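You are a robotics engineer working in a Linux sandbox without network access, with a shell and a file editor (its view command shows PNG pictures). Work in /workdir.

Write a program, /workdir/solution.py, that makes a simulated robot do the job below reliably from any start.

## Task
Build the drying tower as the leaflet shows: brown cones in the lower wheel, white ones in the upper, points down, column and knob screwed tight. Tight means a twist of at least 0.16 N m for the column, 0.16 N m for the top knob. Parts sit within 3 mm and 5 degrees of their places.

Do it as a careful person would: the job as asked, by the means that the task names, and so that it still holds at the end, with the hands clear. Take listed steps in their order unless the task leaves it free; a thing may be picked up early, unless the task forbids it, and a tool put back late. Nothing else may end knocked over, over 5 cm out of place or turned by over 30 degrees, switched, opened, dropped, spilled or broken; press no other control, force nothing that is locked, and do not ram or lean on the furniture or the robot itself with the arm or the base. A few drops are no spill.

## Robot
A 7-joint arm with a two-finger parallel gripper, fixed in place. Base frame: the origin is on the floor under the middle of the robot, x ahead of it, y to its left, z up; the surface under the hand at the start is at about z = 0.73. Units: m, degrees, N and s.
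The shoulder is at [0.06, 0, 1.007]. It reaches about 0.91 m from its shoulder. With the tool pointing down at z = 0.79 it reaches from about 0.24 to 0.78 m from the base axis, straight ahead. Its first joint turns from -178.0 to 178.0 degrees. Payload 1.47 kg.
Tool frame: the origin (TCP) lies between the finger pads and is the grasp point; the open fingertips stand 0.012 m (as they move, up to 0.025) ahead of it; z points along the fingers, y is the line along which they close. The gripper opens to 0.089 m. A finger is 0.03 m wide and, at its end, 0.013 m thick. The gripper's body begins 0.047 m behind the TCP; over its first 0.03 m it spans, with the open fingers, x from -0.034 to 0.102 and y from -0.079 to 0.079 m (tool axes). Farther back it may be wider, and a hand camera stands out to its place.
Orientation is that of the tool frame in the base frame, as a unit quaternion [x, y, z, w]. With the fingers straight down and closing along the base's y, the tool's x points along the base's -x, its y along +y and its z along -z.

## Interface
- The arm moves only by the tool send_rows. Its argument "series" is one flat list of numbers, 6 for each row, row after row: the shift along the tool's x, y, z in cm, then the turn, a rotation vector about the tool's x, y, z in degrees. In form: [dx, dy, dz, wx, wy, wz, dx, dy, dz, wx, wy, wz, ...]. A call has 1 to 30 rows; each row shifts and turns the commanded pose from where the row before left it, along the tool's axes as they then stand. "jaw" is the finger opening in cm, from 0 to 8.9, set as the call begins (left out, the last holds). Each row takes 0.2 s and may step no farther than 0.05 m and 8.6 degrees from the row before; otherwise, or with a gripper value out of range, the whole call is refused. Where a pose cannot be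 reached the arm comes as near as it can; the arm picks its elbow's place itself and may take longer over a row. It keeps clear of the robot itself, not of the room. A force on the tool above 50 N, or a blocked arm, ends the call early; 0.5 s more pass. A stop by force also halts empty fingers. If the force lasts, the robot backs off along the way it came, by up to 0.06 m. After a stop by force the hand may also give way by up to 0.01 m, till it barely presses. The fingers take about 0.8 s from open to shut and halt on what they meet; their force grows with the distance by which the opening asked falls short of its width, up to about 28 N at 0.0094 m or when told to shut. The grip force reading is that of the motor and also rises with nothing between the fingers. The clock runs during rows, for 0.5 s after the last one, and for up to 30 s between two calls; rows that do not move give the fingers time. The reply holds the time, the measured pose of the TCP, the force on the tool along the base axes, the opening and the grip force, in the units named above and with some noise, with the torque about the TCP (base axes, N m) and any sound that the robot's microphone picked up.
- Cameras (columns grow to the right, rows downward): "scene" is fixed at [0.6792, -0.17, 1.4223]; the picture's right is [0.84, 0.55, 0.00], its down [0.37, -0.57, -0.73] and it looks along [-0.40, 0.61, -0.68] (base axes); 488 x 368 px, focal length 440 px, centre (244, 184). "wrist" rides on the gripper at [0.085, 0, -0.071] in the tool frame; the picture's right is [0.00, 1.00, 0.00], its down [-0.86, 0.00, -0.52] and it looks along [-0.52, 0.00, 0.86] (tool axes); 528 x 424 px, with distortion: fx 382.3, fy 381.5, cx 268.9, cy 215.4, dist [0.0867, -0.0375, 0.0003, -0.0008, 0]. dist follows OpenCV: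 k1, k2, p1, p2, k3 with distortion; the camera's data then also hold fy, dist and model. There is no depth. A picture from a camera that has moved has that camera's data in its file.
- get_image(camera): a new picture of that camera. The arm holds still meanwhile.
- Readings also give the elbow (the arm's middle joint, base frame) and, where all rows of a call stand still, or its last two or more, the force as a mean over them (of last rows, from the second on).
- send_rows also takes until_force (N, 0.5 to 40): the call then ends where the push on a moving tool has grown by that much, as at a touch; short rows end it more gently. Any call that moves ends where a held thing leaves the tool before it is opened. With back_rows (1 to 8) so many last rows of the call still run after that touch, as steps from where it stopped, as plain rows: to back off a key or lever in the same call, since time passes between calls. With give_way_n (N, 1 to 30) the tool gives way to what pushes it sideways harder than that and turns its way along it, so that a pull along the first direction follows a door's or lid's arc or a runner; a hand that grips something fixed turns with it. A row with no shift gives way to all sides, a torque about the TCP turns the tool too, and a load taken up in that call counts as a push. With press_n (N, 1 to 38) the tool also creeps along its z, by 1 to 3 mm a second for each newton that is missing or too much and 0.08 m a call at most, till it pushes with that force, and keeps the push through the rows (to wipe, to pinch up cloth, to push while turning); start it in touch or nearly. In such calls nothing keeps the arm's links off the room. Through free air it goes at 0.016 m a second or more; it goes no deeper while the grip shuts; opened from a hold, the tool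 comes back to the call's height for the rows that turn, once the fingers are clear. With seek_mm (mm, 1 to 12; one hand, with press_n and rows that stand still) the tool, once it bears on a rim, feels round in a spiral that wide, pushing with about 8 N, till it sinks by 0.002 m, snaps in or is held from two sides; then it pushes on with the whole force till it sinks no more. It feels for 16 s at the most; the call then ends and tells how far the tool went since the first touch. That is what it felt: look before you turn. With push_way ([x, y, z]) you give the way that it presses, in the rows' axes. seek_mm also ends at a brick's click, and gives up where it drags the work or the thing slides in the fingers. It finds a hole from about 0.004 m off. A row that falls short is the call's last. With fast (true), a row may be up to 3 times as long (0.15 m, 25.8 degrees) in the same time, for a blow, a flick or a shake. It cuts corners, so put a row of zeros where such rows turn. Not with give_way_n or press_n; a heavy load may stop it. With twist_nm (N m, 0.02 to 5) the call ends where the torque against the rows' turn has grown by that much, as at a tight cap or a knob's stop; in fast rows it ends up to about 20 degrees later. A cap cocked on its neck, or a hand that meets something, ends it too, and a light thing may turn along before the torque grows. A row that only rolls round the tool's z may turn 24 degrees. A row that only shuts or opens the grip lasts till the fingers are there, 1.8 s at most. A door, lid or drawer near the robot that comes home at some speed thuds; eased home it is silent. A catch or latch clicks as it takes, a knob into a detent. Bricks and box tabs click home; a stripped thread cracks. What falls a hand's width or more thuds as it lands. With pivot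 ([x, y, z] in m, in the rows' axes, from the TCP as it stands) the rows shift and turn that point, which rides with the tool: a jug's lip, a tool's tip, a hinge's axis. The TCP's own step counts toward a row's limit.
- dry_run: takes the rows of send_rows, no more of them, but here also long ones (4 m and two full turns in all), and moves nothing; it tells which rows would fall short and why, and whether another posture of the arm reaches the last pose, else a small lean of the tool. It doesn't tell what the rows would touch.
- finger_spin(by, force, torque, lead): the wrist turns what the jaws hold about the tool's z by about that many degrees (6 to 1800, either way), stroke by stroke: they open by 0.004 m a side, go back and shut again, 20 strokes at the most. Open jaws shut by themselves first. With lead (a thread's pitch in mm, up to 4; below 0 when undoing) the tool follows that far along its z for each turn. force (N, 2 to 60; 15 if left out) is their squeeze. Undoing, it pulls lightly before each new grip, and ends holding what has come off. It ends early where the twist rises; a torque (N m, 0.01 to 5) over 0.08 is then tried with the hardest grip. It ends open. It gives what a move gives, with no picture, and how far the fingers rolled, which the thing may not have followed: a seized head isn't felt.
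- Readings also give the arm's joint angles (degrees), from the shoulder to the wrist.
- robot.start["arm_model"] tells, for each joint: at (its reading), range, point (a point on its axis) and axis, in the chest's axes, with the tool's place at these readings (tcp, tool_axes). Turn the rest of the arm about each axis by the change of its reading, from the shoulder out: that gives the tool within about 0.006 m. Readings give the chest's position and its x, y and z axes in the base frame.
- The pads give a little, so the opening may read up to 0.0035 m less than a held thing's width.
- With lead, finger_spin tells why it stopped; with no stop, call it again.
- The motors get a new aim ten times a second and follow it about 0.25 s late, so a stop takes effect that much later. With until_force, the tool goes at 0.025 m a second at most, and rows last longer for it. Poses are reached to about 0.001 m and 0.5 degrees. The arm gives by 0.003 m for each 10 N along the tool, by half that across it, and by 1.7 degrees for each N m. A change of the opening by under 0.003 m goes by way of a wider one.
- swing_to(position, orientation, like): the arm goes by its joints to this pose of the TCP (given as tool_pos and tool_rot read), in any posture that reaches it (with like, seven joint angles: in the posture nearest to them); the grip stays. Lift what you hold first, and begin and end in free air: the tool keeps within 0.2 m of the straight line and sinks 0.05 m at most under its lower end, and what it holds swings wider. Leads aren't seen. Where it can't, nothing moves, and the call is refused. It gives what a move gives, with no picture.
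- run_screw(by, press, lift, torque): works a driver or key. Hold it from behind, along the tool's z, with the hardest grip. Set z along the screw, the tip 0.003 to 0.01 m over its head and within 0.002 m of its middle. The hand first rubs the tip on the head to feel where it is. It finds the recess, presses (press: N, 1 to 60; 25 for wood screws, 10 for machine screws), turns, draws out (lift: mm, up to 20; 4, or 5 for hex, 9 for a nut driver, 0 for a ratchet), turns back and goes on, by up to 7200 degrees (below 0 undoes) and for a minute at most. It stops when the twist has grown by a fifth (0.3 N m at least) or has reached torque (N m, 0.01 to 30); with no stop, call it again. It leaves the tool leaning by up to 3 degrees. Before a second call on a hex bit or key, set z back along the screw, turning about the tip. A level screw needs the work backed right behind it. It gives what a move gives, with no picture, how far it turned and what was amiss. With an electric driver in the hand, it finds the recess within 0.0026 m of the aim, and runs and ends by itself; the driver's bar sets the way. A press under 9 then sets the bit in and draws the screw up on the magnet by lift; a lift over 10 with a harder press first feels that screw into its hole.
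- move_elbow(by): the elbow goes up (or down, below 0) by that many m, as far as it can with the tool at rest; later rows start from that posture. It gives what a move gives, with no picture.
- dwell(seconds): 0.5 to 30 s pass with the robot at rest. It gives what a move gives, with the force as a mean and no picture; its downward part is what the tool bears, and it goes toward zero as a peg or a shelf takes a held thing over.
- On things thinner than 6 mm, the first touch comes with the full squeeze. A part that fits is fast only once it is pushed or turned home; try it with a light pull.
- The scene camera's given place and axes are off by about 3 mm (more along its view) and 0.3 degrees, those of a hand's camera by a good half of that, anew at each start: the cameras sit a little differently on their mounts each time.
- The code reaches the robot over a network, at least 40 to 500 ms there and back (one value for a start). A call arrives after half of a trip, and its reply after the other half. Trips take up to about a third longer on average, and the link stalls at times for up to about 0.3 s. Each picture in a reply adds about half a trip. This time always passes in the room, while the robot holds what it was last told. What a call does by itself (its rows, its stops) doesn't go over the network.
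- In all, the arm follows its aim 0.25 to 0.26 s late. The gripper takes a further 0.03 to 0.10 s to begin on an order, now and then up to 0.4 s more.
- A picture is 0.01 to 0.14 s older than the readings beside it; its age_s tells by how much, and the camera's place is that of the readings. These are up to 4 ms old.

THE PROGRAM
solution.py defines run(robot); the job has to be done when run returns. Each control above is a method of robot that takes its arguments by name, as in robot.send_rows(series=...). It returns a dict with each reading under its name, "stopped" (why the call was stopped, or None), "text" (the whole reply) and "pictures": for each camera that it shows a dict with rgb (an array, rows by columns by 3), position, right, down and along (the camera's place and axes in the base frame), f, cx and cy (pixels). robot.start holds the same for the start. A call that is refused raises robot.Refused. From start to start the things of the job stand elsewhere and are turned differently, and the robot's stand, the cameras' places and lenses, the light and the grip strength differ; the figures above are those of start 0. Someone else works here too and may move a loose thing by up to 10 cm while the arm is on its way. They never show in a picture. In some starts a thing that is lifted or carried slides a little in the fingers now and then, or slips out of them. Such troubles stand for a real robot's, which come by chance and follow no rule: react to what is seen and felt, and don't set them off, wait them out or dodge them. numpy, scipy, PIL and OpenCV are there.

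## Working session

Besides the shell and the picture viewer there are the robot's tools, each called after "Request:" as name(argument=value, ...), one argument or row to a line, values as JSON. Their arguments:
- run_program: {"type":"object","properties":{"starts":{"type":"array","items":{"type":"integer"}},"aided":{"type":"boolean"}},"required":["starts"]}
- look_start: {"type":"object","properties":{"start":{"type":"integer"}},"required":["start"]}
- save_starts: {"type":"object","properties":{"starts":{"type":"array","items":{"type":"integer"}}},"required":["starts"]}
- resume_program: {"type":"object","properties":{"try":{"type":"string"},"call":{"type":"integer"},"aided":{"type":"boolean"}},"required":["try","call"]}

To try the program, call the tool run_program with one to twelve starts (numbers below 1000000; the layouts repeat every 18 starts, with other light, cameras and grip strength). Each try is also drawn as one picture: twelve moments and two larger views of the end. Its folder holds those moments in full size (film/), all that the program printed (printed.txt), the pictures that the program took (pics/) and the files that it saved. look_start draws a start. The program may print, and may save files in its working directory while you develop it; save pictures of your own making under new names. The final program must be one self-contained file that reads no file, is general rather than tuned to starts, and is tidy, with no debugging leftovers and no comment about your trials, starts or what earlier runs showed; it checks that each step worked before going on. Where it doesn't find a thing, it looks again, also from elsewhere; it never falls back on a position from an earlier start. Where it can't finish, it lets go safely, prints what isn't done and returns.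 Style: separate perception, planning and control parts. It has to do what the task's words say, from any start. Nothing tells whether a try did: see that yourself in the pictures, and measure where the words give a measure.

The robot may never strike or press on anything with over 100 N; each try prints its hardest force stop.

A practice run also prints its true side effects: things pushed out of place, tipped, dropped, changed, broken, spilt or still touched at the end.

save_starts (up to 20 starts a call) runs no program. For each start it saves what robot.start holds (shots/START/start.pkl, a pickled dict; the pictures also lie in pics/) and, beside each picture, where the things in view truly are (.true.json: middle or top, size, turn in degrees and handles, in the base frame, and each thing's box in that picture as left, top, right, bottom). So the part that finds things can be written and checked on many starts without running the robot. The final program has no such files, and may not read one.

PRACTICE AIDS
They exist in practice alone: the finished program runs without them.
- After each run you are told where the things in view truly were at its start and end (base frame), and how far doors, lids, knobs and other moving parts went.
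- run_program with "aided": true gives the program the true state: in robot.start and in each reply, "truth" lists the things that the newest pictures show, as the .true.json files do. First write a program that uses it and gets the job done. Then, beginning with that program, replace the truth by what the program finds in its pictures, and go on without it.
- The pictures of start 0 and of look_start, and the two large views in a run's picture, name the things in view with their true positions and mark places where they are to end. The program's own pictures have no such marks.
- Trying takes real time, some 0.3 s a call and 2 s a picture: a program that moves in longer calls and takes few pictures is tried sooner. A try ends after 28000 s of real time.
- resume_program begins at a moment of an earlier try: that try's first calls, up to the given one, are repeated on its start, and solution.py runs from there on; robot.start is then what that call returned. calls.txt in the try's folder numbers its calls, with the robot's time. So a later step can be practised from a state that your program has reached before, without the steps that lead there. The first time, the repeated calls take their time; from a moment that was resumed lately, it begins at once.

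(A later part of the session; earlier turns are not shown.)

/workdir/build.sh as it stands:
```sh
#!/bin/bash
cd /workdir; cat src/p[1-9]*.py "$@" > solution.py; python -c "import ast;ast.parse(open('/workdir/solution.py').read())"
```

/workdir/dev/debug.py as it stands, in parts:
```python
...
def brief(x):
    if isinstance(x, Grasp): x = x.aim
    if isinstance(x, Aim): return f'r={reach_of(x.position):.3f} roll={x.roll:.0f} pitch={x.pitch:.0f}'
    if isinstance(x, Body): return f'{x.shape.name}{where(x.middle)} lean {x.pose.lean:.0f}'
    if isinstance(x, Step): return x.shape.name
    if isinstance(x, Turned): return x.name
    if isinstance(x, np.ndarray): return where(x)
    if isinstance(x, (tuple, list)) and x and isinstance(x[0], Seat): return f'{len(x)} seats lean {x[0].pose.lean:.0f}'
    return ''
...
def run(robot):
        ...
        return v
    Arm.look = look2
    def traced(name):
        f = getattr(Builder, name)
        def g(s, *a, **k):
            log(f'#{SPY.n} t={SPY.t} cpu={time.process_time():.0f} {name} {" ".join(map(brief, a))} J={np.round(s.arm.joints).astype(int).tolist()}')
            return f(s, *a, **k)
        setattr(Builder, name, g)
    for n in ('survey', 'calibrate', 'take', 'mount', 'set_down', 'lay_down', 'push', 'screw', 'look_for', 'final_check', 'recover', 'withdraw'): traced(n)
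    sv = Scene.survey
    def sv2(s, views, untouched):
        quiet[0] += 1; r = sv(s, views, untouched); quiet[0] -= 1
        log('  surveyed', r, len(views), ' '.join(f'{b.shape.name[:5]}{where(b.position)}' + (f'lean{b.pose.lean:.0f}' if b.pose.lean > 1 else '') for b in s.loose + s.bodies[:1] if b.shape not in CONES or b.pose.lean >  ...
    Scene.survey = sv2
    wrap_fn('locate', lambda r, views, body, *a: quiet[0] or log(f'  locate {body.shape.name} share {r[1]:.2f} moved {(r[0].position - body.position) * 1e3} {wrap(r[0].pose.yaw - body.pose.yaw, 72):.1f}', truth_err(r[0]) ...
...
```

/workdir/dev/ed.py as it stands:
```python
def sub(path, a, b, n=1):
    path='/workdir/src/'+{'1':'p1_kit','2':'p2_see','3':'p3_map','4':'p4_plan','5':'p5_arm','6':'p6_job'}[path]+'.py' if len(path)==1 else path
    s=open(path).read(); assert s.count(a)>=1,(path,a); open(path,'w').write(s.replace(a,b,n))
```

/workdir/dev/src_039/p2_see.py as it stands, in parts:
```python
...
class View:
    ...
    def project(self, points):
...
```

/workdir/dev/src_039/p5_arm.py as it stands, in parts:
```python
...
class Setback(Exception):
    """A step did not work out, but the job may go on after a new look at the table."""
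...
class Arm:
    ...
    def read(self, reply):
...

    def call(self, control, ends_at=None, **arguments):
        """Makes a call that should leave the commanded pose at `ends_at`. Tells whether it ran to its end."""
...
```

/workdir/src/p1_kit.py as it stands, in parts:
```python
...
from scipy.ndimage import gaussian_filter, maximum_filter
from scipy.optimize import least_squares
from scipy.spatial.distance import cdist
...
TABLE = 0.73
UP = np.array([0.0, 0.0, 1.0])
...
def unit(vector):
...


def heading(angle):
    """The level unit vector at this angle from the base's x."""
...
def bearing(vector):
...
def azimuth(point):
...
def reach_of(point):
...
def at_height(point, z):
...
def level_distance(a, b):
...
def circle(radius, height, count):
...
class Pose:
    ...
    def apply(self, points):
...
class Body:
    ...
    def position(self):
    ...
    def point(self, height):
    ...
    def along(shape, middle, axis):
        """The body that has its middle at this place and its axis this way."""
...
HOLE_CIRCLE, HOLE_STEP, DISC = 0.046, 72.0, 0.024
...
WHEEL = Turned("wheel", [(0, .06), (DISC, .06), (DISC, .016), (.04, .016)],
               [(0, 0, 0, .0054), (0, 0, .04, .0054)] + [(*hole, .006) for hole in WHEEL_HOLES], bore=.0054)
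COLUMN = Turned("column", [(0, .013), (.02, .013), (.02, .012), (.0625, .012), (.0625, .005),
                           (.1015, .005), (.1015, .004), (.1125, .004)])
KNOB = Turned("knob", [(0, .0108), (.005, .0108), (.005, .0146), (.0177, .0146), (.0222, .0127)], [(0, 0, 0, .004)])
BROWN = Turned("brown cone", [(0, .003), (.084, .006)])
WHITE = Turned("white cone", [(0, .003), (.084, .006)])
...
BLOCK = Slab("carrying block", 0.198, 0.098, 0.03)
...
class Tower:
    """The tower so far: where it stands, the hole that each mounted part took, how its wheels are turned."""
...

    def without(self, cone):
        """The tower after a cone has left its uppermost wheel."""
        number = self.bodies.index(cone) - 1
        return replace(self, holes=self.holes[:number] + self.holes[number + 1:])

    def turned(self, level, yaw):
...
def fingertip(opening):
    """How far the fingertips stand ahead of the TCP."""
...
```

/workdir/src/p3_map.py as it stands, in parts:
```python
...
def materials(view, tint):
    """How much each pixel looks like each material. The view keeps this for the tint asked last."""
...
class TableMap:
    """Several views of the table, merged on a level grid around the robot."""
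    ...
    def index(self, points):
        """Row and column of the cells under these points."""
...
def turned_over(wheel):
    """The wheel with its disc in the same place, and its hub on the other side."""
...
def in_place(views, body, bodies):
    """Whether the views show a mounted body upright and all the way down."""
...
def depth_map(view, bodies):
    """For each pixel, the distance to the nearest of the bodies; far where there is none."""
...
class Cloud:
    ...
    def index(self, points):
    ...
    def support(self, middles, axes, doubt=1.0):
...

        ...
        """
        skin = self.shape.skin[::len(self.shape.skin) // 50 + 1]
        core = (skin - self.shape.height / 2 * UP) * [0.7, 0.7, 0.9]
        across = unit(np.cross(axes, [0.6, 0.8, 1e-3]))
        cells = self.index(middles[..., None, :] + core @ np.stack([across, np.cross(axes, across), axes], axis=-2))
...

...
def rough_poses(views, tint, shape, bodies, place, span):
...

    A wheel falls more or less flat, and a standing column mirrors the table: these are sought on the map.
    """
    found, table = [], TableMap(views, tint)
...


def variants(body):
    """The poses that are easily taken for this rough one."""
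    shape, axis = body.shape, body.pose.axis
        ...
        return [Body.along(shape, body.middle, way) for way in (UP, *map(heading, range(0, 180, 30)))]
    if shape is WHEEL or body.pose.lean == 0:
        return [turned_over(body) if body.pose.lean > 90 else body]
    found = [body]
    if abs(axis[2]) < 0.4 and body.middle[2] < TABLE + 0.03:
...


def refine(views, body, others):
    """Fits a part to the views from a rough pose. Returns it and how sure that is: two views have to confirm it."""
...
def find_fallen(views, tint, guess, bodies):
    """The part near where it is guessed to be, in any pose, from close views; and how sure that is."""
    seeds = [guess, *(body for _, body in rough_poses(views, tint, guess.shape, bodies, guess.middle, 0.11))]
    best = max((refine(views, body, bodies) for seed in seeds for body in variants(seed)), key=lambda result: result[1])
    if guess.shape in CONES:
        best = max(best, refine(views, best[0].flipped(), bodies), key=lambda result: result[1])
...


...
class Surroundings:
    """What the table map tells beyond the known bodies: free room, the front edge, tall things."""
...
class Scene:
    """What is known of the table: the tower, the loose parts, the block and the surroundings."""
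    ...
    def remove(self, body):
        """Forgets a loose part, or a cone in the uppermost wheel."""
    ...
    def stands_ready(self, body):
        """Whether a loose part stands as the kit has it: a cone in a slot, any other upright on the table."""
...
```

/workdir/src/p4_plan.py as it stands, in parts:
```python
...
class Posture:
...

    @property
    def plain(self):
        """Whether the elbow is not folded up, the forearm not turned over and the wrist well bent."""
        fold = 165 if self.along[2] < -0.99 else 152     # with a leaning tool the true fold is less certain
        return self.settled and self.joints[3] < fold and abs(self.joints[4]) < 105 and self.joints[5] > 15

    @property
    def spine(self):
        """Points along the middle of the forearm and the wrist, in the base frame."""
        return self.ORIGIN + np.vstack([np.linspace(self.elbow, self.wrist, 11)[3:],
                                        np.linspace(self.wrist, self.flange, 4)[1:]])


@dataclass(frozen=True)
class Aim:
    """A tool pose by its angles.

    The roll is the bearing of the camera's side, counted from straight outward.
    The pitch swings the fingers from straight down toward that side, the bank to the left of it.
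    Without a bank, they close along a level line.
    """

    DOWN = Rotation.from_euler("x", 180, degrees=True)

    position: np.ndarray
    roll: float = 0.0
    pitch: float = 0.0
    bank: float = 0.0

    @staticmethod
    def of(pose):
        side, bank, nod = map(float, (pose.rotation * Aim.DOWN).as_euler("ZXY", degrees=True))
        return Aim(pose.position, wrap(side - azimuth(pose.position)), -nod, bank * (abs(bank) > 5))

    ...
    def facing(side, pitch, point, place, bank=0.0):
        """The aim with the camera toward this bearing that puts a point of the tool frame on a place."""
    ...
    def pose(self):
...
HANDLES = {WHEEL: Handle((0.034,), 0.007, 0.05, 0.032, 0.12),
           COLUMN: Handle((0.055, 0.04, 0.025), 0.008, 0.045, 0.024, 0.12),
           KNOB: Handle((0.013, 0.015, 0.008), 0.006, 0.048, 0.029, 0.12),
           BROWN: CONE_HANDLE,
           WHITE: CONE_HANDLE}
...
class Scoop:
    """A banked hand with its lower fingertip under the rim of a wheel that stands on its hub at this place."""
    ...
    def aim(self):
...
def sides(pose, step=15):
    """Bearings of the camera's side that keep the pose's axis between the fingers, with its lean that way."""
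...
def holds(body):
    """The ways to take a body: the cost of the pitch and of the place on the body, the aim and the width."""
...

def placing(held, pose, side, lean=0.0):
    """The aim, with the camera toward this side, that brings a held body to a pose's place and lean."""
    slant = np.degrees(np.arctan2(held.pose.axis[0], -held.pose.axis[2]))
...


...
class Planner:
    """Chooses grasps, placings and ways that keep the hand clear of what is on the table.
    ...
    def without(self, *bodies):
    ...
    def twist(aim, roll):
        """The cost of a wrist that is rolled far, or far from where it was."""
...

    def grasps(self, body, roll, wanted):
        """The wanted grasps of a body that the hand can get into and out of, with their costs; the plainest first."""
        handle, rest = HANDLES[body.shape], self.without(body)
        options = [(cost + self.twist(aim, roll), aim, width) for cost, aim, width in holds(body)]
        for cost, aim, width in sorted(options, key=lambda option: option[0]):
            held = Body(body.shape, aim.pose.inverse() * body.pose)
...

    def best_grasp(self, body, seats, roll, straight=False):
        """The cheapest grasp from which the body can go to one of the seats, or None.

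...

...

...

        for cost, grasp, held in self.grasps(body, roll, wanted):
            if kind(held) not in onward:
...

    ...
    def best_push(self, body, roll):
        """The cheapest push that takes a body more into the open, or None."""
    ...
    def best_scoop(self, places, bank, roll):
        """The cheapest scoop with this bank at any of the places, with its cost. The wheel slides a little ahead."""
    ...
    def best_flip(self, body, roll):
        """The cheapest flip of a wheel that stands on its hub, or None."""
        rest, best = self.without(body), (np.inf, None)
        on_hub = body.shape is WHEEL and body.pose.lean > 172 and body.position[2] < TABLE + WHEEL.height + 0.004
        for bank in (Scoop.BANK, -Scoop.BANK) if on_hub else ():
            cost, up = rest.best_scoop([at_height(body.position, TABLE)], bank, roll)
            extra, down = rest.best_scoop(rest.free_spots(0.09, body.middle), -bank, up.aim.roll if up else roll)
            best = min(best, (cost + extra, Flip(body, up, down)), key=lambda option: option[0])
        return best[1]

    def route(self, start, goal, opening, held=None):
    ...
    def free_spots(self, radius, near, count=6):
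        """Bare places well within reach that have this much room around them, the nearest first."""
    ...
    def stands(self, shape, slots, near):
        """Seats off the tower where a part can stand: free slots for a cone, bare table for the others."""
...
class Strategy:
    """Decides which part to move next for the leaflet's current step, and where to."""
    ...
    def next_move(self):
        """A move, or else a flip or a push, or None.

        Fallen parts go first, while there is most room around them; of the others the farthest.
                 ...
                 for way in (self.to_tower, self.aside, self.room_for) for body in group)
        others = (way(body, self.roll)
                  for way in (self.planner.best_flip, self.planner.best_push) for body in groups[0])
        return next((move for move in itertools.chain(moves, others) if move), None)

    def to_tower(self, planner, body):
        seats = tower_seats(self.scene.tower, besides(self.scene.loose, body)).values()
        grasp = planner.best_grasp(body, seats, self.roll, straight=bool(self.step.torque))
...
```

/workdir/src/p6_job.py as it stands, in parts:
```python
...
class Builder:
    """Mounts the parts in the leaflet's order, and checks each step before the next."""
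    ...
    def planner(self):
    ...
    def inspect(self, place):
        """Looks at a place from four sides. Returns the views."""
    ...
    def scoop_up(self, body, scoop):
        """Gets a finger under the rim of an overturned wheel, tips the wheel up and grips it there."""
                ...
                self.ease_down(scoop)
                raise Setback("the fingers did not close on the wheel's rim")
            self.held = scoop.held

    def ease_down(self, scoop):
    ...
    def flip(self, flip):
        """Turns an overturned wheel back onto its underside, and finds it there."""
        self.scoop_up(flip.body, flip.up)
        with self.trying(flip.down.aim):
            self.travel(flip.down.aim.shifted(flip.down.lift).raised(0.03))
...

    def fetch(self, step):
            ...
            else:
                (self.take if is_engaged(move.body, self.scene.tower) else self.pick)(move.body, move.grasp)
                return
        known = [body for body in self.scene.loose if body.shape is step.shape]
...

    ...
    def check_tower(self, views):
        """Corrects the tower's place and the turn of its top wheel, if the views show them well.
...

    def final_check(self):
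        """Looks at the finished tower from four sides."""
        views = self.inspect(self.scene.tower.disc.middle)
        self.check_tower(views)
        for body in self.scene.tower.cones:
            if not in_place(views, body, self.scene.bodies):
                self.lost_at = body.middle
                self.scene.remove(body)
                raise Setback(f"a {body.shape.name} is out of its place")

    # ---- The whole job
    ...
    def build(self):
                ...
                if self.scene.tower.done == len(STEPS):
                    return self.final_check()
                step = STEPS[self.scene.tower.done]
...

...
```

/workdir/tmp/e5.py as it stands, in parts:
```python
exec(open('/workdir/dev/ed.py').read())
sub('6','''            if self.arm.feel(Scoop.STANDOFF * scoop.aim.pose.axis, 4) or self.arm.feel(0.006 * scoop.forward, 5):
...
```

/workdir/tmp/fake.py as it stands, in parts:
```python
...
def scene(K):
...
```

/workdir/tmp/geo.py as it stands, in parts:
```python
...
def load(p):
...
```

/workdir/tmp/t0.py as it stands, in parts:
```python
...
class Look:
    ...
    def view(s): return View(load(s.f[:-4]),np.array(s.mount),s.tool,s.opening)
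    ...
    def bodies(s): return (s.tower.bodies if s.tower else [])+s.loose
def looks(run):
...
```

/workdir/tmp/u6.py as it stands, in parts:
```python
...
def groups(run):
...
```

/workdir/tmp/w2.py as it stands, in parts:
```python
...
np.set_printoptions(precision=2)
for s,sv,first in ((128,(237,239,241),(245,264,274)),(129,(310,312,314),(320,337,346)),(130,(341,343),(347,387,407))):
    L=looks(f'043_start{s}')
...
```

View /workdir/tmp/m.png

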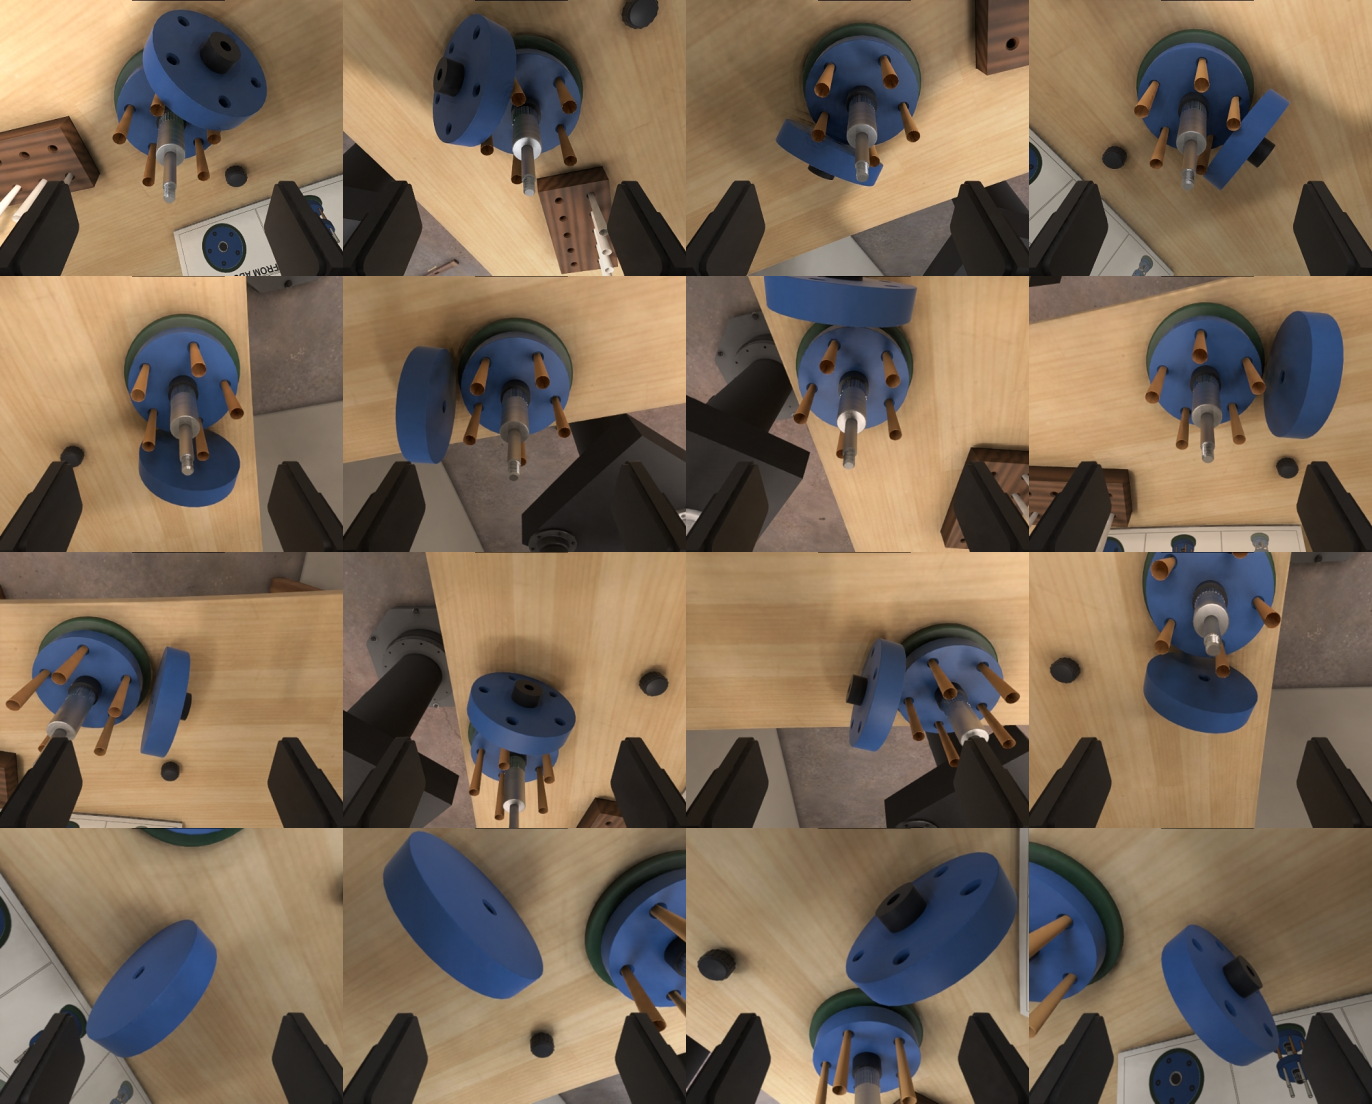

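```bash
cd /workdir && cp -r src dev/src_043 && python - <<'EOF'
exec(open('/workdir/dev/ed.py').read())
sub('3','''        skin = self.shape.skin[::len(self.shape.skin) // 50 + 1]
        core = (skin - self.shape.height / 2 * UP) * [0.7, 0.7, 0.9]
''','''        skin, girth = self.shape.skin[::len(self.shape.skin) // 50 + 1], max(0.7, 1 - 0.0045 / self.shape.radius)
        core = (skin - self.shape.height / 2 * UP) * [girth, girth, 0.9]
''')
EOF
sed -i 's/(341,343),(347,387,407)/(371,373,375),(347,387,407)/' tmp/w2.py; python tmp/w2.py
```

```text
128 [([0.268, 0.507, 0.793], 64), ([0.339, 0.488, 0.77], 0)]
   wide 0.0 [-161.16 -256.04   -4.07] 109
   wide 0.0 [-163.37 -216.24  -10.82] 106
   wide -0.01 [-167.15 -239.31   -1.91] 101
   wide -0.04 [-156.06 -256.43   -8.34] 50
   wide -0.04 [-144.62 -266.82   -2.05] 84
3.550628423690796
  look 245 [ 61.17 -19.53 159.57]
   near 0.25 [ 4.72  4.38 -5.43] 71 -> [-0.52  0.44  0.17] 64 0.88
   near 0.2 [11.31  7.85 -5.58] 118 -> [-0.49  0.41  0.05] 64 0.71
  look 264 [-16.03  -1.22 160.05]
   near -0.09 [  1.32   5.74 -51.62] 81 -> [ 15.78   7.43 -54.02] 98 0.18
   near -1.94 [-142.84   94.44   30.81] 174 -> [-141.57   94.92   26.25] 172 0.06
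   near -1.95 [-37.51  32.66 110.15] 85 -> [-38.09  33.13 111.01] 85 0.1
   near -2.08 [ -35.99 -112.1   104.23] 79 -> [ -36.74 -112.15   99.76] 81 0.1
   near -2.09 [-117.91 -115.77   41.28] 160 -> [-120.39 -117.27   48.93] 156 0.13
  look 274 [208.27  50.37 101.78]
129 [([0.08, 0.482, 0.79], 90), ([0.138, 0.405, 0.77], 0)]
   wide 0.17 [ -0.84 -13.35  -5.26] 91
   wide 0.17 [  4.75 -16.94  -5.63] 105
   wide -0.02 [288.23 160.68   2.05] 87
   wide -0.04 [296.02 124.6   -1.98] 118
   wide -0.04 [-182.93 -319.46    2.01] 107
2.9021284580230713
  look 320 [ 65.95 -73.9  162.35]
   near 0.18 [ -0.84  26.88 -19.5 ] 122 -> [-18.1   19.65 -11.91] 57 0.1
   near 0.03 [-18.52  30.92 -22.46] 134 -> [-19.44  32.28 -22.35] 137 0.08
  look 337 [ -8.8   -0.45 162.6 ]
   near 0.43 [ -9.75 -17.65  11.71] 94 -> [ -6.59 -13.14   7.43] 92 0.2
   near -0.42 [  97.8  -108.48    2.14] 43 -> [  93.24 -106.99    9.01] 49 0.16
   near -0.46 [ 88.91 -93.15   1.56] 87 -> [  86.86 -103.24    3.76] 97 0.17
   near -0.52 [ 91.39 -99.72   0.49] 75 -> [  96.54 -104.72   -2.84] 104 0.14
  look 346 [ 29.62 -31.5  195.02]
   near 0.48 [  3.6  -13.71  16.17] 91 -> [ 16.98 -30.98  16.7 ] 86 0.21
130 [([0.428, 0.639, 0.79], 90), ([0.441, 0.466, 0.77], 0)]
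   wide 0.32 [ 6.53 -2.09 -9.27] 96
   wide 0.28 [14.48 -5.75 -5.42] 79
   wide 0.0 [-218.3  -409.65   -1.07] 109
   wide 0.0 [-220.51 -369.85   -7.82] 106
   wide -0.01 [-224.29 -392.92    1.09] 101
2.9639906883239746
  look 347 [  82.3  -105.75  100.45]
  look 387 [   0.12 -170.52  162.95]
  look 407 [-18.35 -34.73 100.13]
   near 0.67 [11.8  -8.31  2.24] 89 -> [13.07 -8.78  0.48] 90 0.43
```

```bash
cd /workdir && cp dev/src_043/p3_map.py src/p3_map.py && cat > tmp/w4.py <<'EOF'
exec(open('/workdir/tmp/t0.py').read())
from scipy.optimize import minimize
np.set_printoptions(precision=1)
def wheel_on_edge(views, tint, place, others):
    """A wheel near a place, first stood on its edge, then moved until its disc covers most of the unexplained blue."""
    gains = [((materials(view, tint)["blue"] - 0.5) * view.clear * (depth_map(view, others) > 5))[::3, ::3] for view in views]
    rims = np.vstack([circle(WHEEL.radius, height, 20) for height in (0.0, DISC)])
    def posed(values):
        return Body.along(WHEEL, at_height(place, TABLE + WHEEL.radius) + 0.02 * values[:3], unit(heading(20 * values[3]) + 0.3 * values[4] * UP))
    def loss(values):
        points = posed(values).pose.apply(rims)
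        hulls = (cv2.convexHull((view.project(points) / 3).astype(np.int32)) for view in views)
        return -sum(gain[cv2.fillConvexPoly(np.zeros(gain.shape, np.uint8), hull, 1) > 0].sum() for gain, hull in zip(gains, hulls))
    starts = [np.array([0, 0, 0, turn, 0.0]) for turn in (0, 2.25, 4.5, 6.75)]
    tries = [minimize(loss, s, method="Nelder-Mead", options=dict(initial_simplex=s + np.vstack([np.zeros(5), np.eye(5)]), maxfev=300)) for s in starts]
    print('      ', [(round(t.fun),t.nfev) for t in tries])
    return posed(min(tries, key=lambda t: t.fun).x)
for s in (128,129,130):
    L=looks(f'043_start{s}')
    idx=[i for i,l in enumerate(L) if l.tag[-2:]==['look_for','inspect']][::4]
    for i in idx[:9]:
        l1=L[i]; tr=[t for t in L[i+3].truth if t['name']=='cone wheel' and t['tilt']>30]
        if not tr: continue
        c=np.array(tr[0]['centre'])
        views=[l.view for l in L[i:i+4]]
        place=np.mean([l.tool.position for l in L[i:i+4]],axis=0)
        if level_distance(place,c)>.12: continue
        t0=time.time()
        b=wheel_on_edge(views,l1.tint,place,l1.bodies); t1=time.time()
        out=[refine(views,x,l1.bodies) for x in (b,turned_over(b))]
        print(s,l1.n,'look off',(place-c)[:2]*1e3,tr[0]['tilt'],f'{t1-t0:.1f}s',(b.middle-c)*1e3,round(b.pose.lean),'->',*[f'{(r.middle-c)*1e3} {r.pose.lean:.0f} {sh:.2f};' for r,sh in out])
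        for l in L[i:i+4]: del l.__dict__['view']
EOF
python tmp/w4.py
```

```text
       [(-451, 179), (-520, 173), (-396, 166), (-443, 224)]
128 245 look off [ 61.2 -19.5] 64 1.5s [ 44.2  14.6 -13. ] 89 -> [ 33.    4.5 -19.8] 84 0.22; [ 40.9  13.8 -22.8] 99 0.25;
       [(-892, 189), (-390, 175), (-425, 192), (-883, 183)]
128 264 look off [-16.   -1.2] 64 1.5s [17.  -4.2 -8.6] 112 -> [13.7 -2.8 -6.8] 116 0.74; [-0.5  0.5  0.3] 64 0.84;
       [(-466, 179), (-511, 171), (-389, 148), (-1, 128)]
128 310 look off [ 61.5 -19.3] 64 1.3s [ 44.6  13.6 -14.6] 89 -> [ 31.    3.7 -19.1] 83 0.21; [ 41.5  14.5 -22.5] 98 0.23;
       [(-883, 184), (-413, 184), (-412, 204), (-885, 206)]
128 329 look off [-16.   -1.4] 64 1.3s [ 2.6  0.7 -2.8] 68 -> [-0.5  0.5  0.6] 64 0.84; [13.8 -2.9 -6.6] 116 0.74;
       [(-891, 224), (-501, 162), (-387, 168), (-327, 222)]
128 377 look off [ 62.1 -18.3] 64 1.6s [ 14.2   0.2 -12.5] 113 -> [-0.6  0.4 -0.1] 64 0.88; [-0.6  0.4 -0.1] 64 0.89;
       [(-885, 176), (-396, 184), (-459, 200), (-886, 181)]
128 408 look off [-16.1  -1.3] 64 1.2s [ 2.  -1.1 -3.3] 67 -> [-0.5  0.4  0.5] 64 0.85; [13.7 -2.9 -6.7] 116 0.72;
       [(-143, 179), (-134, 193), (-191, 173), (-103, 176)]
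129 320 look off [ 66.  -73.9] 90 1.1s [  28.1  -18.6 -127.2] 77 -> [  26.8  -16.9 -148.2] 74 0.14; [  37.7  -28.7 -115.1] 107 0.13;
       [(-1174, 222), (-1204, 244), (-1227, 187), (-1223, 174)]
129 337 look off [-8.8 -0.5] 90 1.5s [-0.5 -3.3 -1.8] 95 -> [-0.6 -0.6  0.6] 90 0.85; [  6.8 -14.7   0.3] 90 0.57;
       [(-505, 185), (-1268, 223), (-1279, 188), (-1212, 213)]
129 346 look off [ 29.6 -31.5] 90 1.2s [ 1.4 -1.6  0.5] 91 -> [-0.5 -0.5 -0.1] 90 0.84; [  6.8 -14.8  -0.2] 90 0.55;
       [(-130, 169), (-160, 198), (-157, 155), (-105, 164)]
129 401 look off [ 66.2 -72.8] 90 1.1s [  25.1  -25.5 -140.4] 76 -> [  17.   -22.2 -160.2] 79 0.13; [  27.6  -41.4 -140.7] 112 0.14;
       [(-1200, 213), (-1233, 243), (-1170, 162), (-1214, 172)]
129 426 look off [-9.4 -0.9] 90 1.3s [-0.2 -3.  -0.9] 93 -> [-0.5 -0.6  0.4] 90 0.85; [  6.9 -14.9   0.3] 90 0.57;
       [(-5663, 177), (-5604, 279), (-5546, 262), (-5668, 219)]
130 320 look off [-17.2 -34.9] 90 1.4s [ 0.6  0.2 -0.6] 91 -> [-0.1  0.4  0.4] 90 0.83; [13.1 -8.8  0.3] 90 0.50;
       [(-1950, 198), (-1941, 203), (-1952, 228), (-1958, 186)]
130 329 look off [-33.4 -57.1] 90 1.2s [ 1.2  0.5 -0.4] 91 -> [-0.   0.5 -0.2] 90 0.85; [13.2 -8.6 -0.3] 90 0.51;
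       [(-5642, 179), (-3325, 209), (-5623, 288), (-5664, 185)]
130 407 look off [-18.3 -34.7] 90 1.1s [-0.8 -0.8  0.3] 90 -> [0.  0.3 0.6] 90 0.79; [13.1 -8.8  0.5] 90 0.44;
```

```bash
cd /workdir && python - <<'EOF'
exec(open('/workdir/dev/ed.py').read())
sub('1','from scipy.optimize import least_squares','from scipy.optimize import least_squares, minimize')
sub('1','''    def without(self, cone):
        """The tower after a cone has left its uppermost wheel."""
        number = self.bodies.index(cone) - 1
        return replace(self, holes=self.holes[:number] + self.holes[number + 1:])
''','''    def without(self, *cones):
        """The tower after these cones have left its uppermost wheel."""
        return replace(self, holes=tuple(hole for hole, body in zip(self.holes, self.bodies[1:]) if body not in cones))
''')
sub('3','''    A wheel falls more or less flat, and a standing column mirrors the table: these are sought on the map.
''','''    A wheel is broad, and a standing column mirrors the table: these are sought on the map.
''')
sub('3','''def variants(body):
''','''def wheel_on_edge(views, tint, place, others):
    """A wheel that is stood on its edge near a place, and moved until its disc covers most of the unexplained blue."""
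    gains = [((materials(view, tint)["blue"] - 0.5) * view.clear * (depth_map(view, others) > 5))[::3, ::3]
             for view in views]
    rims = np.vstack([circle(WHEEL.radius, height, 20) for height in (0.0, DISC)])

    def posed(values):
        axis = unit(heading(22.5 * values[0]) + 0.3 * values[1] * UP)
        return Body.along(WHEEL, at_height(place, TABLE + WHEEL.radius) + 0.02 * values[2:], axis)

    def loss(values):
        points = posed(values).pose.apply(rims)
        hulls = (cv2.convexHull((view.project(points) / 3).astype(np.int32)) for view in views)
        return -sum(gain[cv2.fillConvexPoly(np.zeros(gain.shape, np.uint8), hull, 1) > 0].sum()
                    for gain, hull in zip(gains, hulls))

    simplices = (np.eye(6, 5) + [turn, 0, 0, 0, 0] for turn in (0, 2, 4, 6))
    results = (minimize(loss, simplex[-1], method="Nelder-Mead", options={"initial_simplex": simplex, "maxfev": 300})
               for simplex in simplices)
    return posed(min(results, key=lambda result: result.fun).x)


def variants(body):
''')
sub('3','''    if shape is WHEEL or body.pose.lean == 0:
        return [turned_over(body) if body.pose.lean > 90 else body]
''','''    if body.pose.lean == 0:
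        return [body]
    if shape is WHEEL:
        return [body, turned_over(body)]
''')
sub('3','''0.11))]
    best = max((refine''','''0.11))]
    if guess.shape is WHEEL:
        seeds.append(wheel_on_edge(views, tint, guess.middle, bodies))
    best = max((refine''')
# planning
sub('4','''    @property
    def held(self):
        """The wheel in the tool frame once its rim is gripped."""
        hub = np.array([0.0, np.sign(self.bank), 0.0])
        disc = (fingertip(DISC) - self.BITE + WHEEL.radius) * UP
        return Body.along(WHEEL, disc + (WHEEL.height - DISC) / 2 * hub, hub)


@dataclass(frozen=True)
class Flip:
    """An overturned wheel is scooped up, turned like a page, and let down by a scoop that banks the other way."""

    body: Body
    up: Scoop
    down: Scoop
''','''
@dataclass(frozen=True)
class Flip:
    """A wheel is taken by its rim, turned like a page, and let down on its underside by a scoop in reverse.

    It is scooped up if it stands on its hub, and grasped from above if it stands on its edge.
    """

    DISC_PLACE = (fingertip(DISC) - Scoop.BITE + WHEEL.radius) * UP

    body: Body
    up: object
    down: Scoop

    @property
    def held(self):
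        """The wheel in the tool frame once its rim is gripped."""
        hub = np.array([0.0, -np.sign(self.down.bank), 0.0])
        return Body.along(WHEEL, self.DISC_PLACE + (WHEEL.height - DISC) / 2 * hub, hub)
''')
sub('4','''def placing(held, pose, side, lean=0.0):
''','''def rim_holds(wheel, hub):
    """The ways to take a wheel on its edge by the top of its rim, with its hub along the tool's y or against it."""
    side, bank = bearing(wheel.pose.axis) + 90 * hub, hub * (wheel.pose.lean - 90)
    for pitch in range(-45, 46, 15) if abs(bank) < 55 else ():
        yield abs(pitch) / 15, Aim.facing(side, pitch, Flip.DISC_PLACE, wheel.point(DISC / 2), bank), DISC


def placing(held, pose, side, lean=0.0):
''')
sub('4','''    def grasps(self, body, roll, wanted):
        """The wanted grasps of a body that the hand can get into and out of, with their costs; the plainest first."""
        handle, rest = HANDLES[body.shape], self.without(body)
        options = [(cost + self.twist(aim, roll), aim, width) for cost, aim, width in holds(body)]
''','''    def grasps(self, body, ways, roll, wanted=lambda cost, _: cost < np.inf):
        """The wanted ways to take a body that the hand can get into and out of, with their costs; plain ones first."""
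        handle, rest = HANDLES[body.shape], self.without(body)
        options = [(cost + self.twist(aim, roll), aim, width) for cost, aim, width in ways]
''')
sub('4','in self.grasps(body, roll, wanted):','in self.grasps(body, holds(body), roll, wanted):')
sub('4','''        """The cheapest flip of a wheel that stands on its hub, or None."""
        rest, best = self.without(body), (np.inf, None)
        on_hub = body.shape is WHEEL and body.pose.lean > 172 and body.position[2] < TABLE + WHEEL.height + 0.004
        for bank in (Scoop.BANK, -Scoop.BANK) if on_hub else ():
            cost, up = rest.best_scoop([at_height(body.position, TABLE)], bank, roll)
            extra, down = rest.best_scoop(rest.free_spots(0.09, body.middle), -bank, up.aim.roll if up else roll)
            best = min(best, (cost + extra, Flip(body, up, down)), key=lambda option: option[0])
        return best[1]
''','''        """The cheapest flip of a wheel that stands on its hub or on its edge, or None."""
        rest, best = self.without(body), (np.inf, None)
        on_hub = body.pose.lean > 172 and body.position[2] < TABLE + WHEEL.height + 0.004
        for hub in (1, -1) if body.shape is WHEEL else ():
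            ups = [rest.best_scoop([at_height(body.position, TABLE)], hub * Scoop.BANK, roll)] if on_hub else []
            ups += [(cost, grasp) for cost, grasp, _ in self.grasps(body, rim_holds(body, hub), roll)]
            cost, up = min(ups, key=lambda option: option[0], default=(np.inf, None))
            if up:
                extra, down = rest.best_scoop(rest.free_spots(0.09, body.middle), -hub * Scoop.BANK, up.aim.roll)
                best = min(best, (cost + extra, Flip(body, up, down)), key=lambda option: option[0])
        return best[1]
''')
sub('4','''        """A move, or else a flip or a push, or None.
''','''        """A flip, or else a move, or else a push, or None.
''')
sub('4','''        others = (way(body, self.roll)
                  for way in (self.planner.best_flip, self.planner.best_push) for body in groups[0])
        return next((move for move in itertools.chain(moves, others) if move), None)

    def to_tower(self, planner, body):
''','''        flips = (self.planner.best_flip(body, self.roll) for body in groups[0])
        pushes = (self.planner.best_push(body, self.roll) for body in groups[0])
        return next((move for move in itertools.chain(flips, moves, pushes) if move), None)

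    def to_tower(self, planner, body):
        """A move onto the tower. A fallen wheel has to be set aside first, so that the cones can be checked."""
        if body.shape is WHEEL and self.scene.tower.cones and not self.scene.stands_ready(body):
            return None
''')
# job
sub('6','''                raise Setback("the fingers did not close on the wheel's rim")
            self.held = scoop.held
''','''                raise Setback("the fingers did not close on the wheel's rim")
''')
sub('6','''        """Turns an overturned wheel back onto its underside, and finds it there."""
        self.scoop_up(flip.body, flip.up)
''','''        """Turns a fallen wheel back onto its underside, and finds it there."""
        (self.scoop_up if isinstance(flip.up, Scoop) else self.pick)(flip.body, flip.up)
        self.held, self.arm.width = flip.held, None
''')
sub('6','''            else:
                (self.take if is_engaged''','''            else:
                if step.shape is WHEEL and self.scene.tower.cones:
                    self.check_cones()
                (self.take if is_engaged''')
sub('6','''    def final_check(self):
        """Looks at the finished tower from four sides."""
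        views = self.inspect(self.scene.tower.disc.middle)
        self.check_tower(views)
        for body in self.scene.tower.cones:
            if not in_place(views, body, self.scene.bodies):
                self.lost_at = body.middle
                self.scene.remove(body)
                raise Setback(f"a {body.shape.name} is out of its place")
''','''    def check_cones(self):
        """Looks from four sides whether the cones of the uppermost wheel are all still in their places."""
        views = self.inspect(self.scene.tower.disc.middle)
        self.check_tower(views)
        gone = [cone for cone in self.scene.tower.cones if not in_place(views, cone, self.scene.bodies)]
        if gone:
            self.lost_at, self.scene.tower = gone[0].middle, self.scene.tower.without(*gone)
            raise Setback(f"a {gone[0].shape.name} is out of its place")
''')
sub('6','return self.final_check()','return self.check_cones()')
sub('/workdir/dev/debug.py',"'final_check'","'check_cones', 'flip'")
sub('/workdir/dev/debug.py',"    if isinstance(x, Grasp): x = x.aim\n","    if isinstance(x, Flip): return f'{brief(x.body)} by {type(x.up).__name__} {brief(x.up.aim)} bank {x.up.aim.bank:.0f} down {brief(x.down.aim)} bank {x.down.bank}'\n    if isinstance(x, Grasp): x = x.aim\n")
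EOF
awk 'length>120' src/*.py; sed -n '/^class Scoop/,/^def sides/p' src/p4_plan.py
cat > tmp/w5.py <<'EOF'
exec(open('/workdir/tmp/t0.py').read())
def where(p): return f'({reach_of(p):.2f}@{azimuth(p):.0f} z{(p[2] - TABLE) * 1e3:.0f})'
for s,sv,n in ((128,(237,239,241),264),(129,(310,312,314),337),(130,(371,373,375),407)):
    L=looks(f'043_start{s}'); by={l.n:i for i,l in enumerate(L)}
    l1=L[by[n]]; views=[l.view for l in L[by[n]:by[n]+4]]
    place=at_height(np.mean([l.tool.position for l in L[by[n]:by[n]+4]],axis=0),TABLE+.03)
    t0=time.time()
    b,sure=find_fallen(views,l1.tint,Body(WHEEL,Pose(place)),l1.bodies); print(s,where(b.middle),b.pose.lean,sure,time.time()-t0)
    sc=Scene(); sc.tower=l1.tower; sc.loose=l1.loose+[b]; sc.tint=l1.tint
    sc.surroundings=Surroundings(TableMap([L[by[k]].view for k in sv],l1.tint),sc.bodies)
    P=Planner(sc.bodies,sc.surroundings); t0=time.time()
    m=Strategy(sc,P,0.0).next_move(); print('  ',type(m).__name__,time.time()-t0)
    if isinstance(m,Flip):
        print('   up',m.up.aim.angles,where(m.up.aim.position),'down',m.down.aim.angles,where(m.down.place))
        c=Body(WHEEL,m.up.aim.pose*m.held.pose); print('   held err',(c.middle-b.middle)*1e3,c.pose.axis@b.pose.axis)
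    g=P.best_grasp(b,P.stands(WHEEL,sc.slots,b.middle),0.0); print('   hub grasp',g and g.aim.angles)
EOF
python tmp/w5.py
```

```text
class Scoop:
    """A banked hand with its lower fingertip under the rim of a wheel that stands on its hub at this place."""

    BANK, OPENING, STANDOFF, BITE = 45.0, 0.06, 0.08, 0.011

    place: np.ndarray
    side: float
    bank: float

    @property
    def forward(self):
        return heading(self.side + np.copysign(90, self.bank))

    def aim(self):
        rim = at_height(self.place - (WHEEL.radius + 0.003) * self.forward, TABLE + WHEEL.height - DISC)
        pad = [0.0, np.copysign(self.OPENING / 2, self.bank), fingertip(self.OPENING) - self.BITE]
        return Aim.facing(self.side, 0.0, pad, rim, self.bank)

    @property
    def lift(self):
        """The shift that tips the wheel up until it lies along the finger."""
        return 0.034 * self.forward + 0.057 * UP


@dataclass(frozen=True)
class Flip:
    """A wheel is taken by its rim, turned like a page, and let down on its underside by a scoop in reverse.

    It is scooped up if it stands on its hub, and grasped from above if it stands on its edge.
    """

    DISC_PLACE = (fingertip(DISC) - Scoop.BITE + WHEEL.radius) * UP

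    body: Body
    up: object
    down: Scoop

    @property
    def held(self):
        """The wheel in the tool frame once its rim is gripped."""
        hub = np.array([0.0, -np.sign(self.down.bank), 0.0])
        return Body.along(WHEEL, self.DISC_PLACE + (WHEEL.height - DISC) / 2 * hub, hub)


def sides(pose, step=15):
128 (0.55@68 z63) 64.12036280264493 0.8405539989471436 12.56299090385437
   Move 0.23116493225097656
   hub grasp [-83.4  60.    0. ]
129 (0.48@88 z60) 89.94716263250038 0.8538509607315063 10.074668645858765
   Flip 2.0871598720550537
   up [-59.8   0.    0.1] (0.47@87 z134) down [-17.5   0.   45. ] (0.64@102 z0)
   held err [ 0.  0. -0.] 1.0
   hub grasp None
130 (0.74@60 z60) 90.02006235291354 0.7901531457901001 11.918748378753662
   Flip 0.1799449920654297
   up [-4.5 15.  -0. ] (0.72@60 z131) down [ 6.3  0.  45. ] (0.64@78 z0)
   held err [-0.  0.  0.] 1.0000000000000002
   hub grasp None
```

```bash
cd /workdir && diff <(cat dev/src_043/p*.py) <(cat src/p*.py) | grep -c '^[<>]'; cut -c1-260 dev/state213.py; echo ----; cat dev/flips.py; grep -n -E "deliberate" runs/043_start{124,125,128,129,130,132,133}/dev.log
```

```text
127

STATE = dict(mount=[-0.0003894282660253087, -1.674232952168108e-06, 0.0006713180261666625, 0.003228657943812691, 0.000754466010750869, 0.00319407983752096], foot=[0.29740849575480754, 0.3261367987280946, 0.73], keep=[('carrying block', [0.4756840217385158, 0.3
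_init = Builder.__init__
def _init2(s, robot):
    robot.start = dict(robot.start, pictures=dict(scene=robot.get_image(camera='scene')['pictures']['scene'])); _init(s, robot)
Builder.__init__ = _init2
def restore(B):
    B.arm.mount = np.array(STATE['mount']); B.scene.tower = Tower(np.array(STATE['foot']), (None, None, 0, 1, 2, 3, 4), (-26., 0.))
    shapes = dict((s.name, s) for s in (BLOCK, KNOB, WHITE))
    B.scene.loose = [Body(shapes[n], Pose(np.array(p), Rotation.from_quat(q))) for n, p, q in STATE['keep']]
    B.lost_at = np.array([.27, .35, .9])
----

TRIPS, STOP = [(0.66, 80), (0.6, 70), (0.44, 76), (0.6, 18), (0.47, 20), (0.62, 90), (0.72, 78)], 8
def sabotage(B):
    restore(B)
    for name in ('scoop_up', 'ease_down'):
        def traced(f=getattr(Builder, name), name=name):
            def g(s, *a):
                log(f'#{SPY.n} {name} {where(a[-1].place)} {a[-1].aim.angles} J={np.round(s.arm.joints)} o={s.arm.opening}')
                if name == 'ease_down': s.arm.look(); log('   truth', [(t['centre'], t['tilt']) for t in SPY.truth if t['name'] == 'cone wheel'])
                f(s, *a); s.arm.look()
                log(f'   done J={np.round(s.arm.joints)} o={s.arm.opening}', [(t['centre'], t['tilt']) for t in SPY.truth if t['name'] == 'cone wheel'])
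            setattr(Builder, name, g)
        traced()
    best = Planner.best_flip
    def best2(s, body, roll):
        f = best(s, body, roll)
        log('  best_flip', bool(f))
        if f and TRIPS:
            reach, turn = TRIPS.pop(0)
            _, down = s.without(body).best_scoop([at_height(SHOULDER, TABLE) + reach * heading(turn)], f.up.bank, f.up.aim.roll)
            log('  trip', reach, turn, bool(down))
            if down: return Flip(body, f.up, down)
        return f
    Planner.best_flip = best2
    fetch = Builder.fetch
    def fetch2(s, step):
        if s.scene.tower.done >= STOP: B.PATIENCE = 0; raise Setback("enough")
        fetch(s, step)
    Builder.fetch = fetch2
runs/043_start124/dev.log:23:#86 !!! SETBACK deliberate drop
runs/043_start124/dev.log:127:#317 !!! SETBACK deliberate drop
runs/043_start124/dev.log:143:#389 !!! SETBACK deliberate drop
runs/043_start125/dev.log:13:#45 !!! SETBACK deliberate drop
runs/043_start125/dev.log:119:#321 !!! SETBACK deliberate drop
runs/043_start125/dev.log:135:#403 !!! SETBACK deliberate drop
runs/043_start128/dev.log:13:#33 !!! SETBACK deliberate drop
runs/043_start128/dev.log:101:#232 !!! SETBACK deliberate drop
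runs/043_start129/dev.log:112:#305 !!! SETBACK deliberate drop
runs/043_start130/dev.log:13:#34 !!! SETBACK deliberate drop
runs/043_start130/dev.log:115:#272 !!! SETBACK deliberate drop
runs/043_start132/dev.log:13:#49 !!! SETBACK deliberate drop
runs/043_start132/dev.log:96:#282 !!! SETBACK deliberate drop
runs/043_start132/dev.log:112:#357 !!! SETBACK deliberate drop
runs/043_start133/dev.log:13:#33 !!! SETBACK deliberate drop
runs/043_start133/dev.log:97:#243 !!! SETBACK deliberate drop
runs/043_start133/dev.log:121:#371 !!! SETBACK deliberate drop
```

```bash
cd /workdir && python - <<'EOF'
exec(open('/workdir/dev/ed.py').read())
sub('4','''        yield abs(pitch) / 15, Aim.facing(side, pitch, Flip.DISC_PLACE, wheel.point(DISC / 2), bank), DISC
''','''        aim = Aim.facing(side, pitch, Flip.DISC_PLACE, wheel.point(DISC / 2), bank * (abs(bank) > 6))
        yield abs(pitch) / 15, aim, DISC
''')
EOF
cat > dev/mkstate.py <<'EOF'
"""mkstate.py RUN_START CALL [STOP]: writes tmp/state.py, which restores the program's knowledge at that call."""
import pickle, sys
L = [l for l in pickle.load(open(f'/workdir/runs/{sys.argv[1]}/looks.pkl', 'rb')) if l['n'] <= int(sys.argv[2])]
l = L[-1]; stop = int(sys.argv[3]) if len(sys.argv) > 3 else 99
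open('/workdir/tmp/state.py', 'w').write(f'''

STATE = {dict(mount=l['mount'], tower=(l['tower'][0], l['tower'][1], tuple(map(float, l['tower'][2]))), loose=l['loose'], lost=l['tool'][0])!r}
_init = Builder.__init__
def _init2(s, robot):
    robot.start = dict(robot.start, pictures=dict(scene=robot.get_image(camera='scene')['pictures']['scene'])); _init(s, robot)
Builder.__init__ = _init2
def sabotage(B):
    B.arm.mount = np.array(STATE['mount']); t = STATE['tower']; B.scene.tower = Tower(np.array(t[0]), t[1], t[2])
    shapes = dict((s.name, s) for s in (BLOCK, KNOB, WHITE, BROWN, WHEEL, COLUMN))
    B.scene.loose = [Body(shapes[n], Pose(np.array(p), Rotation.from_quat(q))) for n, (p, q) in STATE['loose']]
    B.lost_at = np.array(STATE['lost'])
    fetch = Builder.fetch
    def fetch2(s, step):
        if s.scene.tower.done >= {stop}: B.PATIENCE = 0; raise Setback("enough")
        fetch(s, step)
    Builder.fetch = fetch2
''')
print(l['n'], l['tag'])
EOF
python dev/mkstate.py 043_start129 305 8 && ./build.sh dev/debug.py tmp/state.py && sed -n '300,310p' runs/043_start129/calls.txt | cut -c1-150
```

```text
305 ['build', 'mount', 'bring']
300 771.3 s send_rows
301 772.7 s send_rows
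302 776.7 s send_rows
303 777.9 s send_rows
304 781.0 s dwell
305 781.1 s get_image
306 782.4 s send_rows
307 784.9 s send_rows
308 786.2 s send_rows
309 788.4 s swing_to
310 788.5 s get_image
```

Request:
resume_program(
  try="043_start129",
  call=305,
  aided=true,
)

```text
start 129: the program ran to its end; ended at 1529 s after 264 calls; force stops 0; side effects: tower column on the floor; tower wheel is still touched; picture: runs/044_start129/film.png
truly, at the start (base frame, m): tower foot middle [0.138, 0.406, 0.765], turned 21.0 degrees; cone wheel middle [-0.03, 0.572, 0.75], turned -164.0 degrees; cone wheel middle [0.217, 0.752, 0.75], turned -132.0 degrees; brown cone middle [0.379, 0.39, 0.78], turned -61.0 degrees; brown cone middle [0.397, 0.356, 0.78], turned -61.0 degrees; brown cone middle [0.416, 0.323, 0.78], turned -61.0 degrees; brown cone middle [0.434, 0.29, 0.78], turned -61.0 degrees; brown cone middle [0.452, 0.257, 0.78], turned -61.0 degrees; white cone middle [0.418, 0.411, 0.78], turned -61.0 degrees; white cone middle [0.437, 0.378, 0.78], turned -61.0 degrees; white cone middle [0.455, 0.345, 0.78], turned -61.0 degrees; white cone middle [0.474, 0.312, 0.78], turned -61.0 degrees; white cone middle [0.492, 0.278, 0.78], turned -61.0 degrees; column middle [0.09, 0.639, 0.786], turned -30.0 degrees; top knob middle [0.202, 0.593, 0.741], turned -70.0 degrees; carrying block middle [0.435, 0.334, 0.745], turned -61.0 degrees
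truly, at the end (base frame, m): tower foot middle [0.138, 0.406, 0.765], turned 21.0 degrees; cone wheel middle [-0.017, 0.571, 0.75], turned -154.0 degrees; cone wheel middle [-0.156, 0.106, 0.106], turned -125.0 degrees; brown cone middle [0.167, 0.311, 0.741], turned 169.0 degrees; brown cone middle [0.532, 0.135, 0.734], turned 21.0 degrees; brown cone middle [0.235, 0.408, 0.741], turned -63.0 degrees; brown cone middle [0.182, 0.321, 0.742], turned -168.0 degrees; brown cone middle [0.452, 0.256, 0.78], turned 26.0 degrees; white cone middle [0.418, 0.411, 0.78], turned -61.0 degrees; white cone middle [0.437, 0.378, 0.78], turned -61.0 degrees; white cone middle [0.455, 0.345, 0.78], turned -61.0 degrees; white cone middle [0.473, 0.312, 0.78], turned -61.0 degrees; white cone middle [0.492, 0.278, 0.78], turned -61.0 degrees; top knob middle [0.202, 0.593, 0.741], turned -70.0 degrees; carrying block middle [0.435, 0.334, 0.745], turned -61.0 degrees
RESULT the robot refused a call: it found no way there; nothing moved
```

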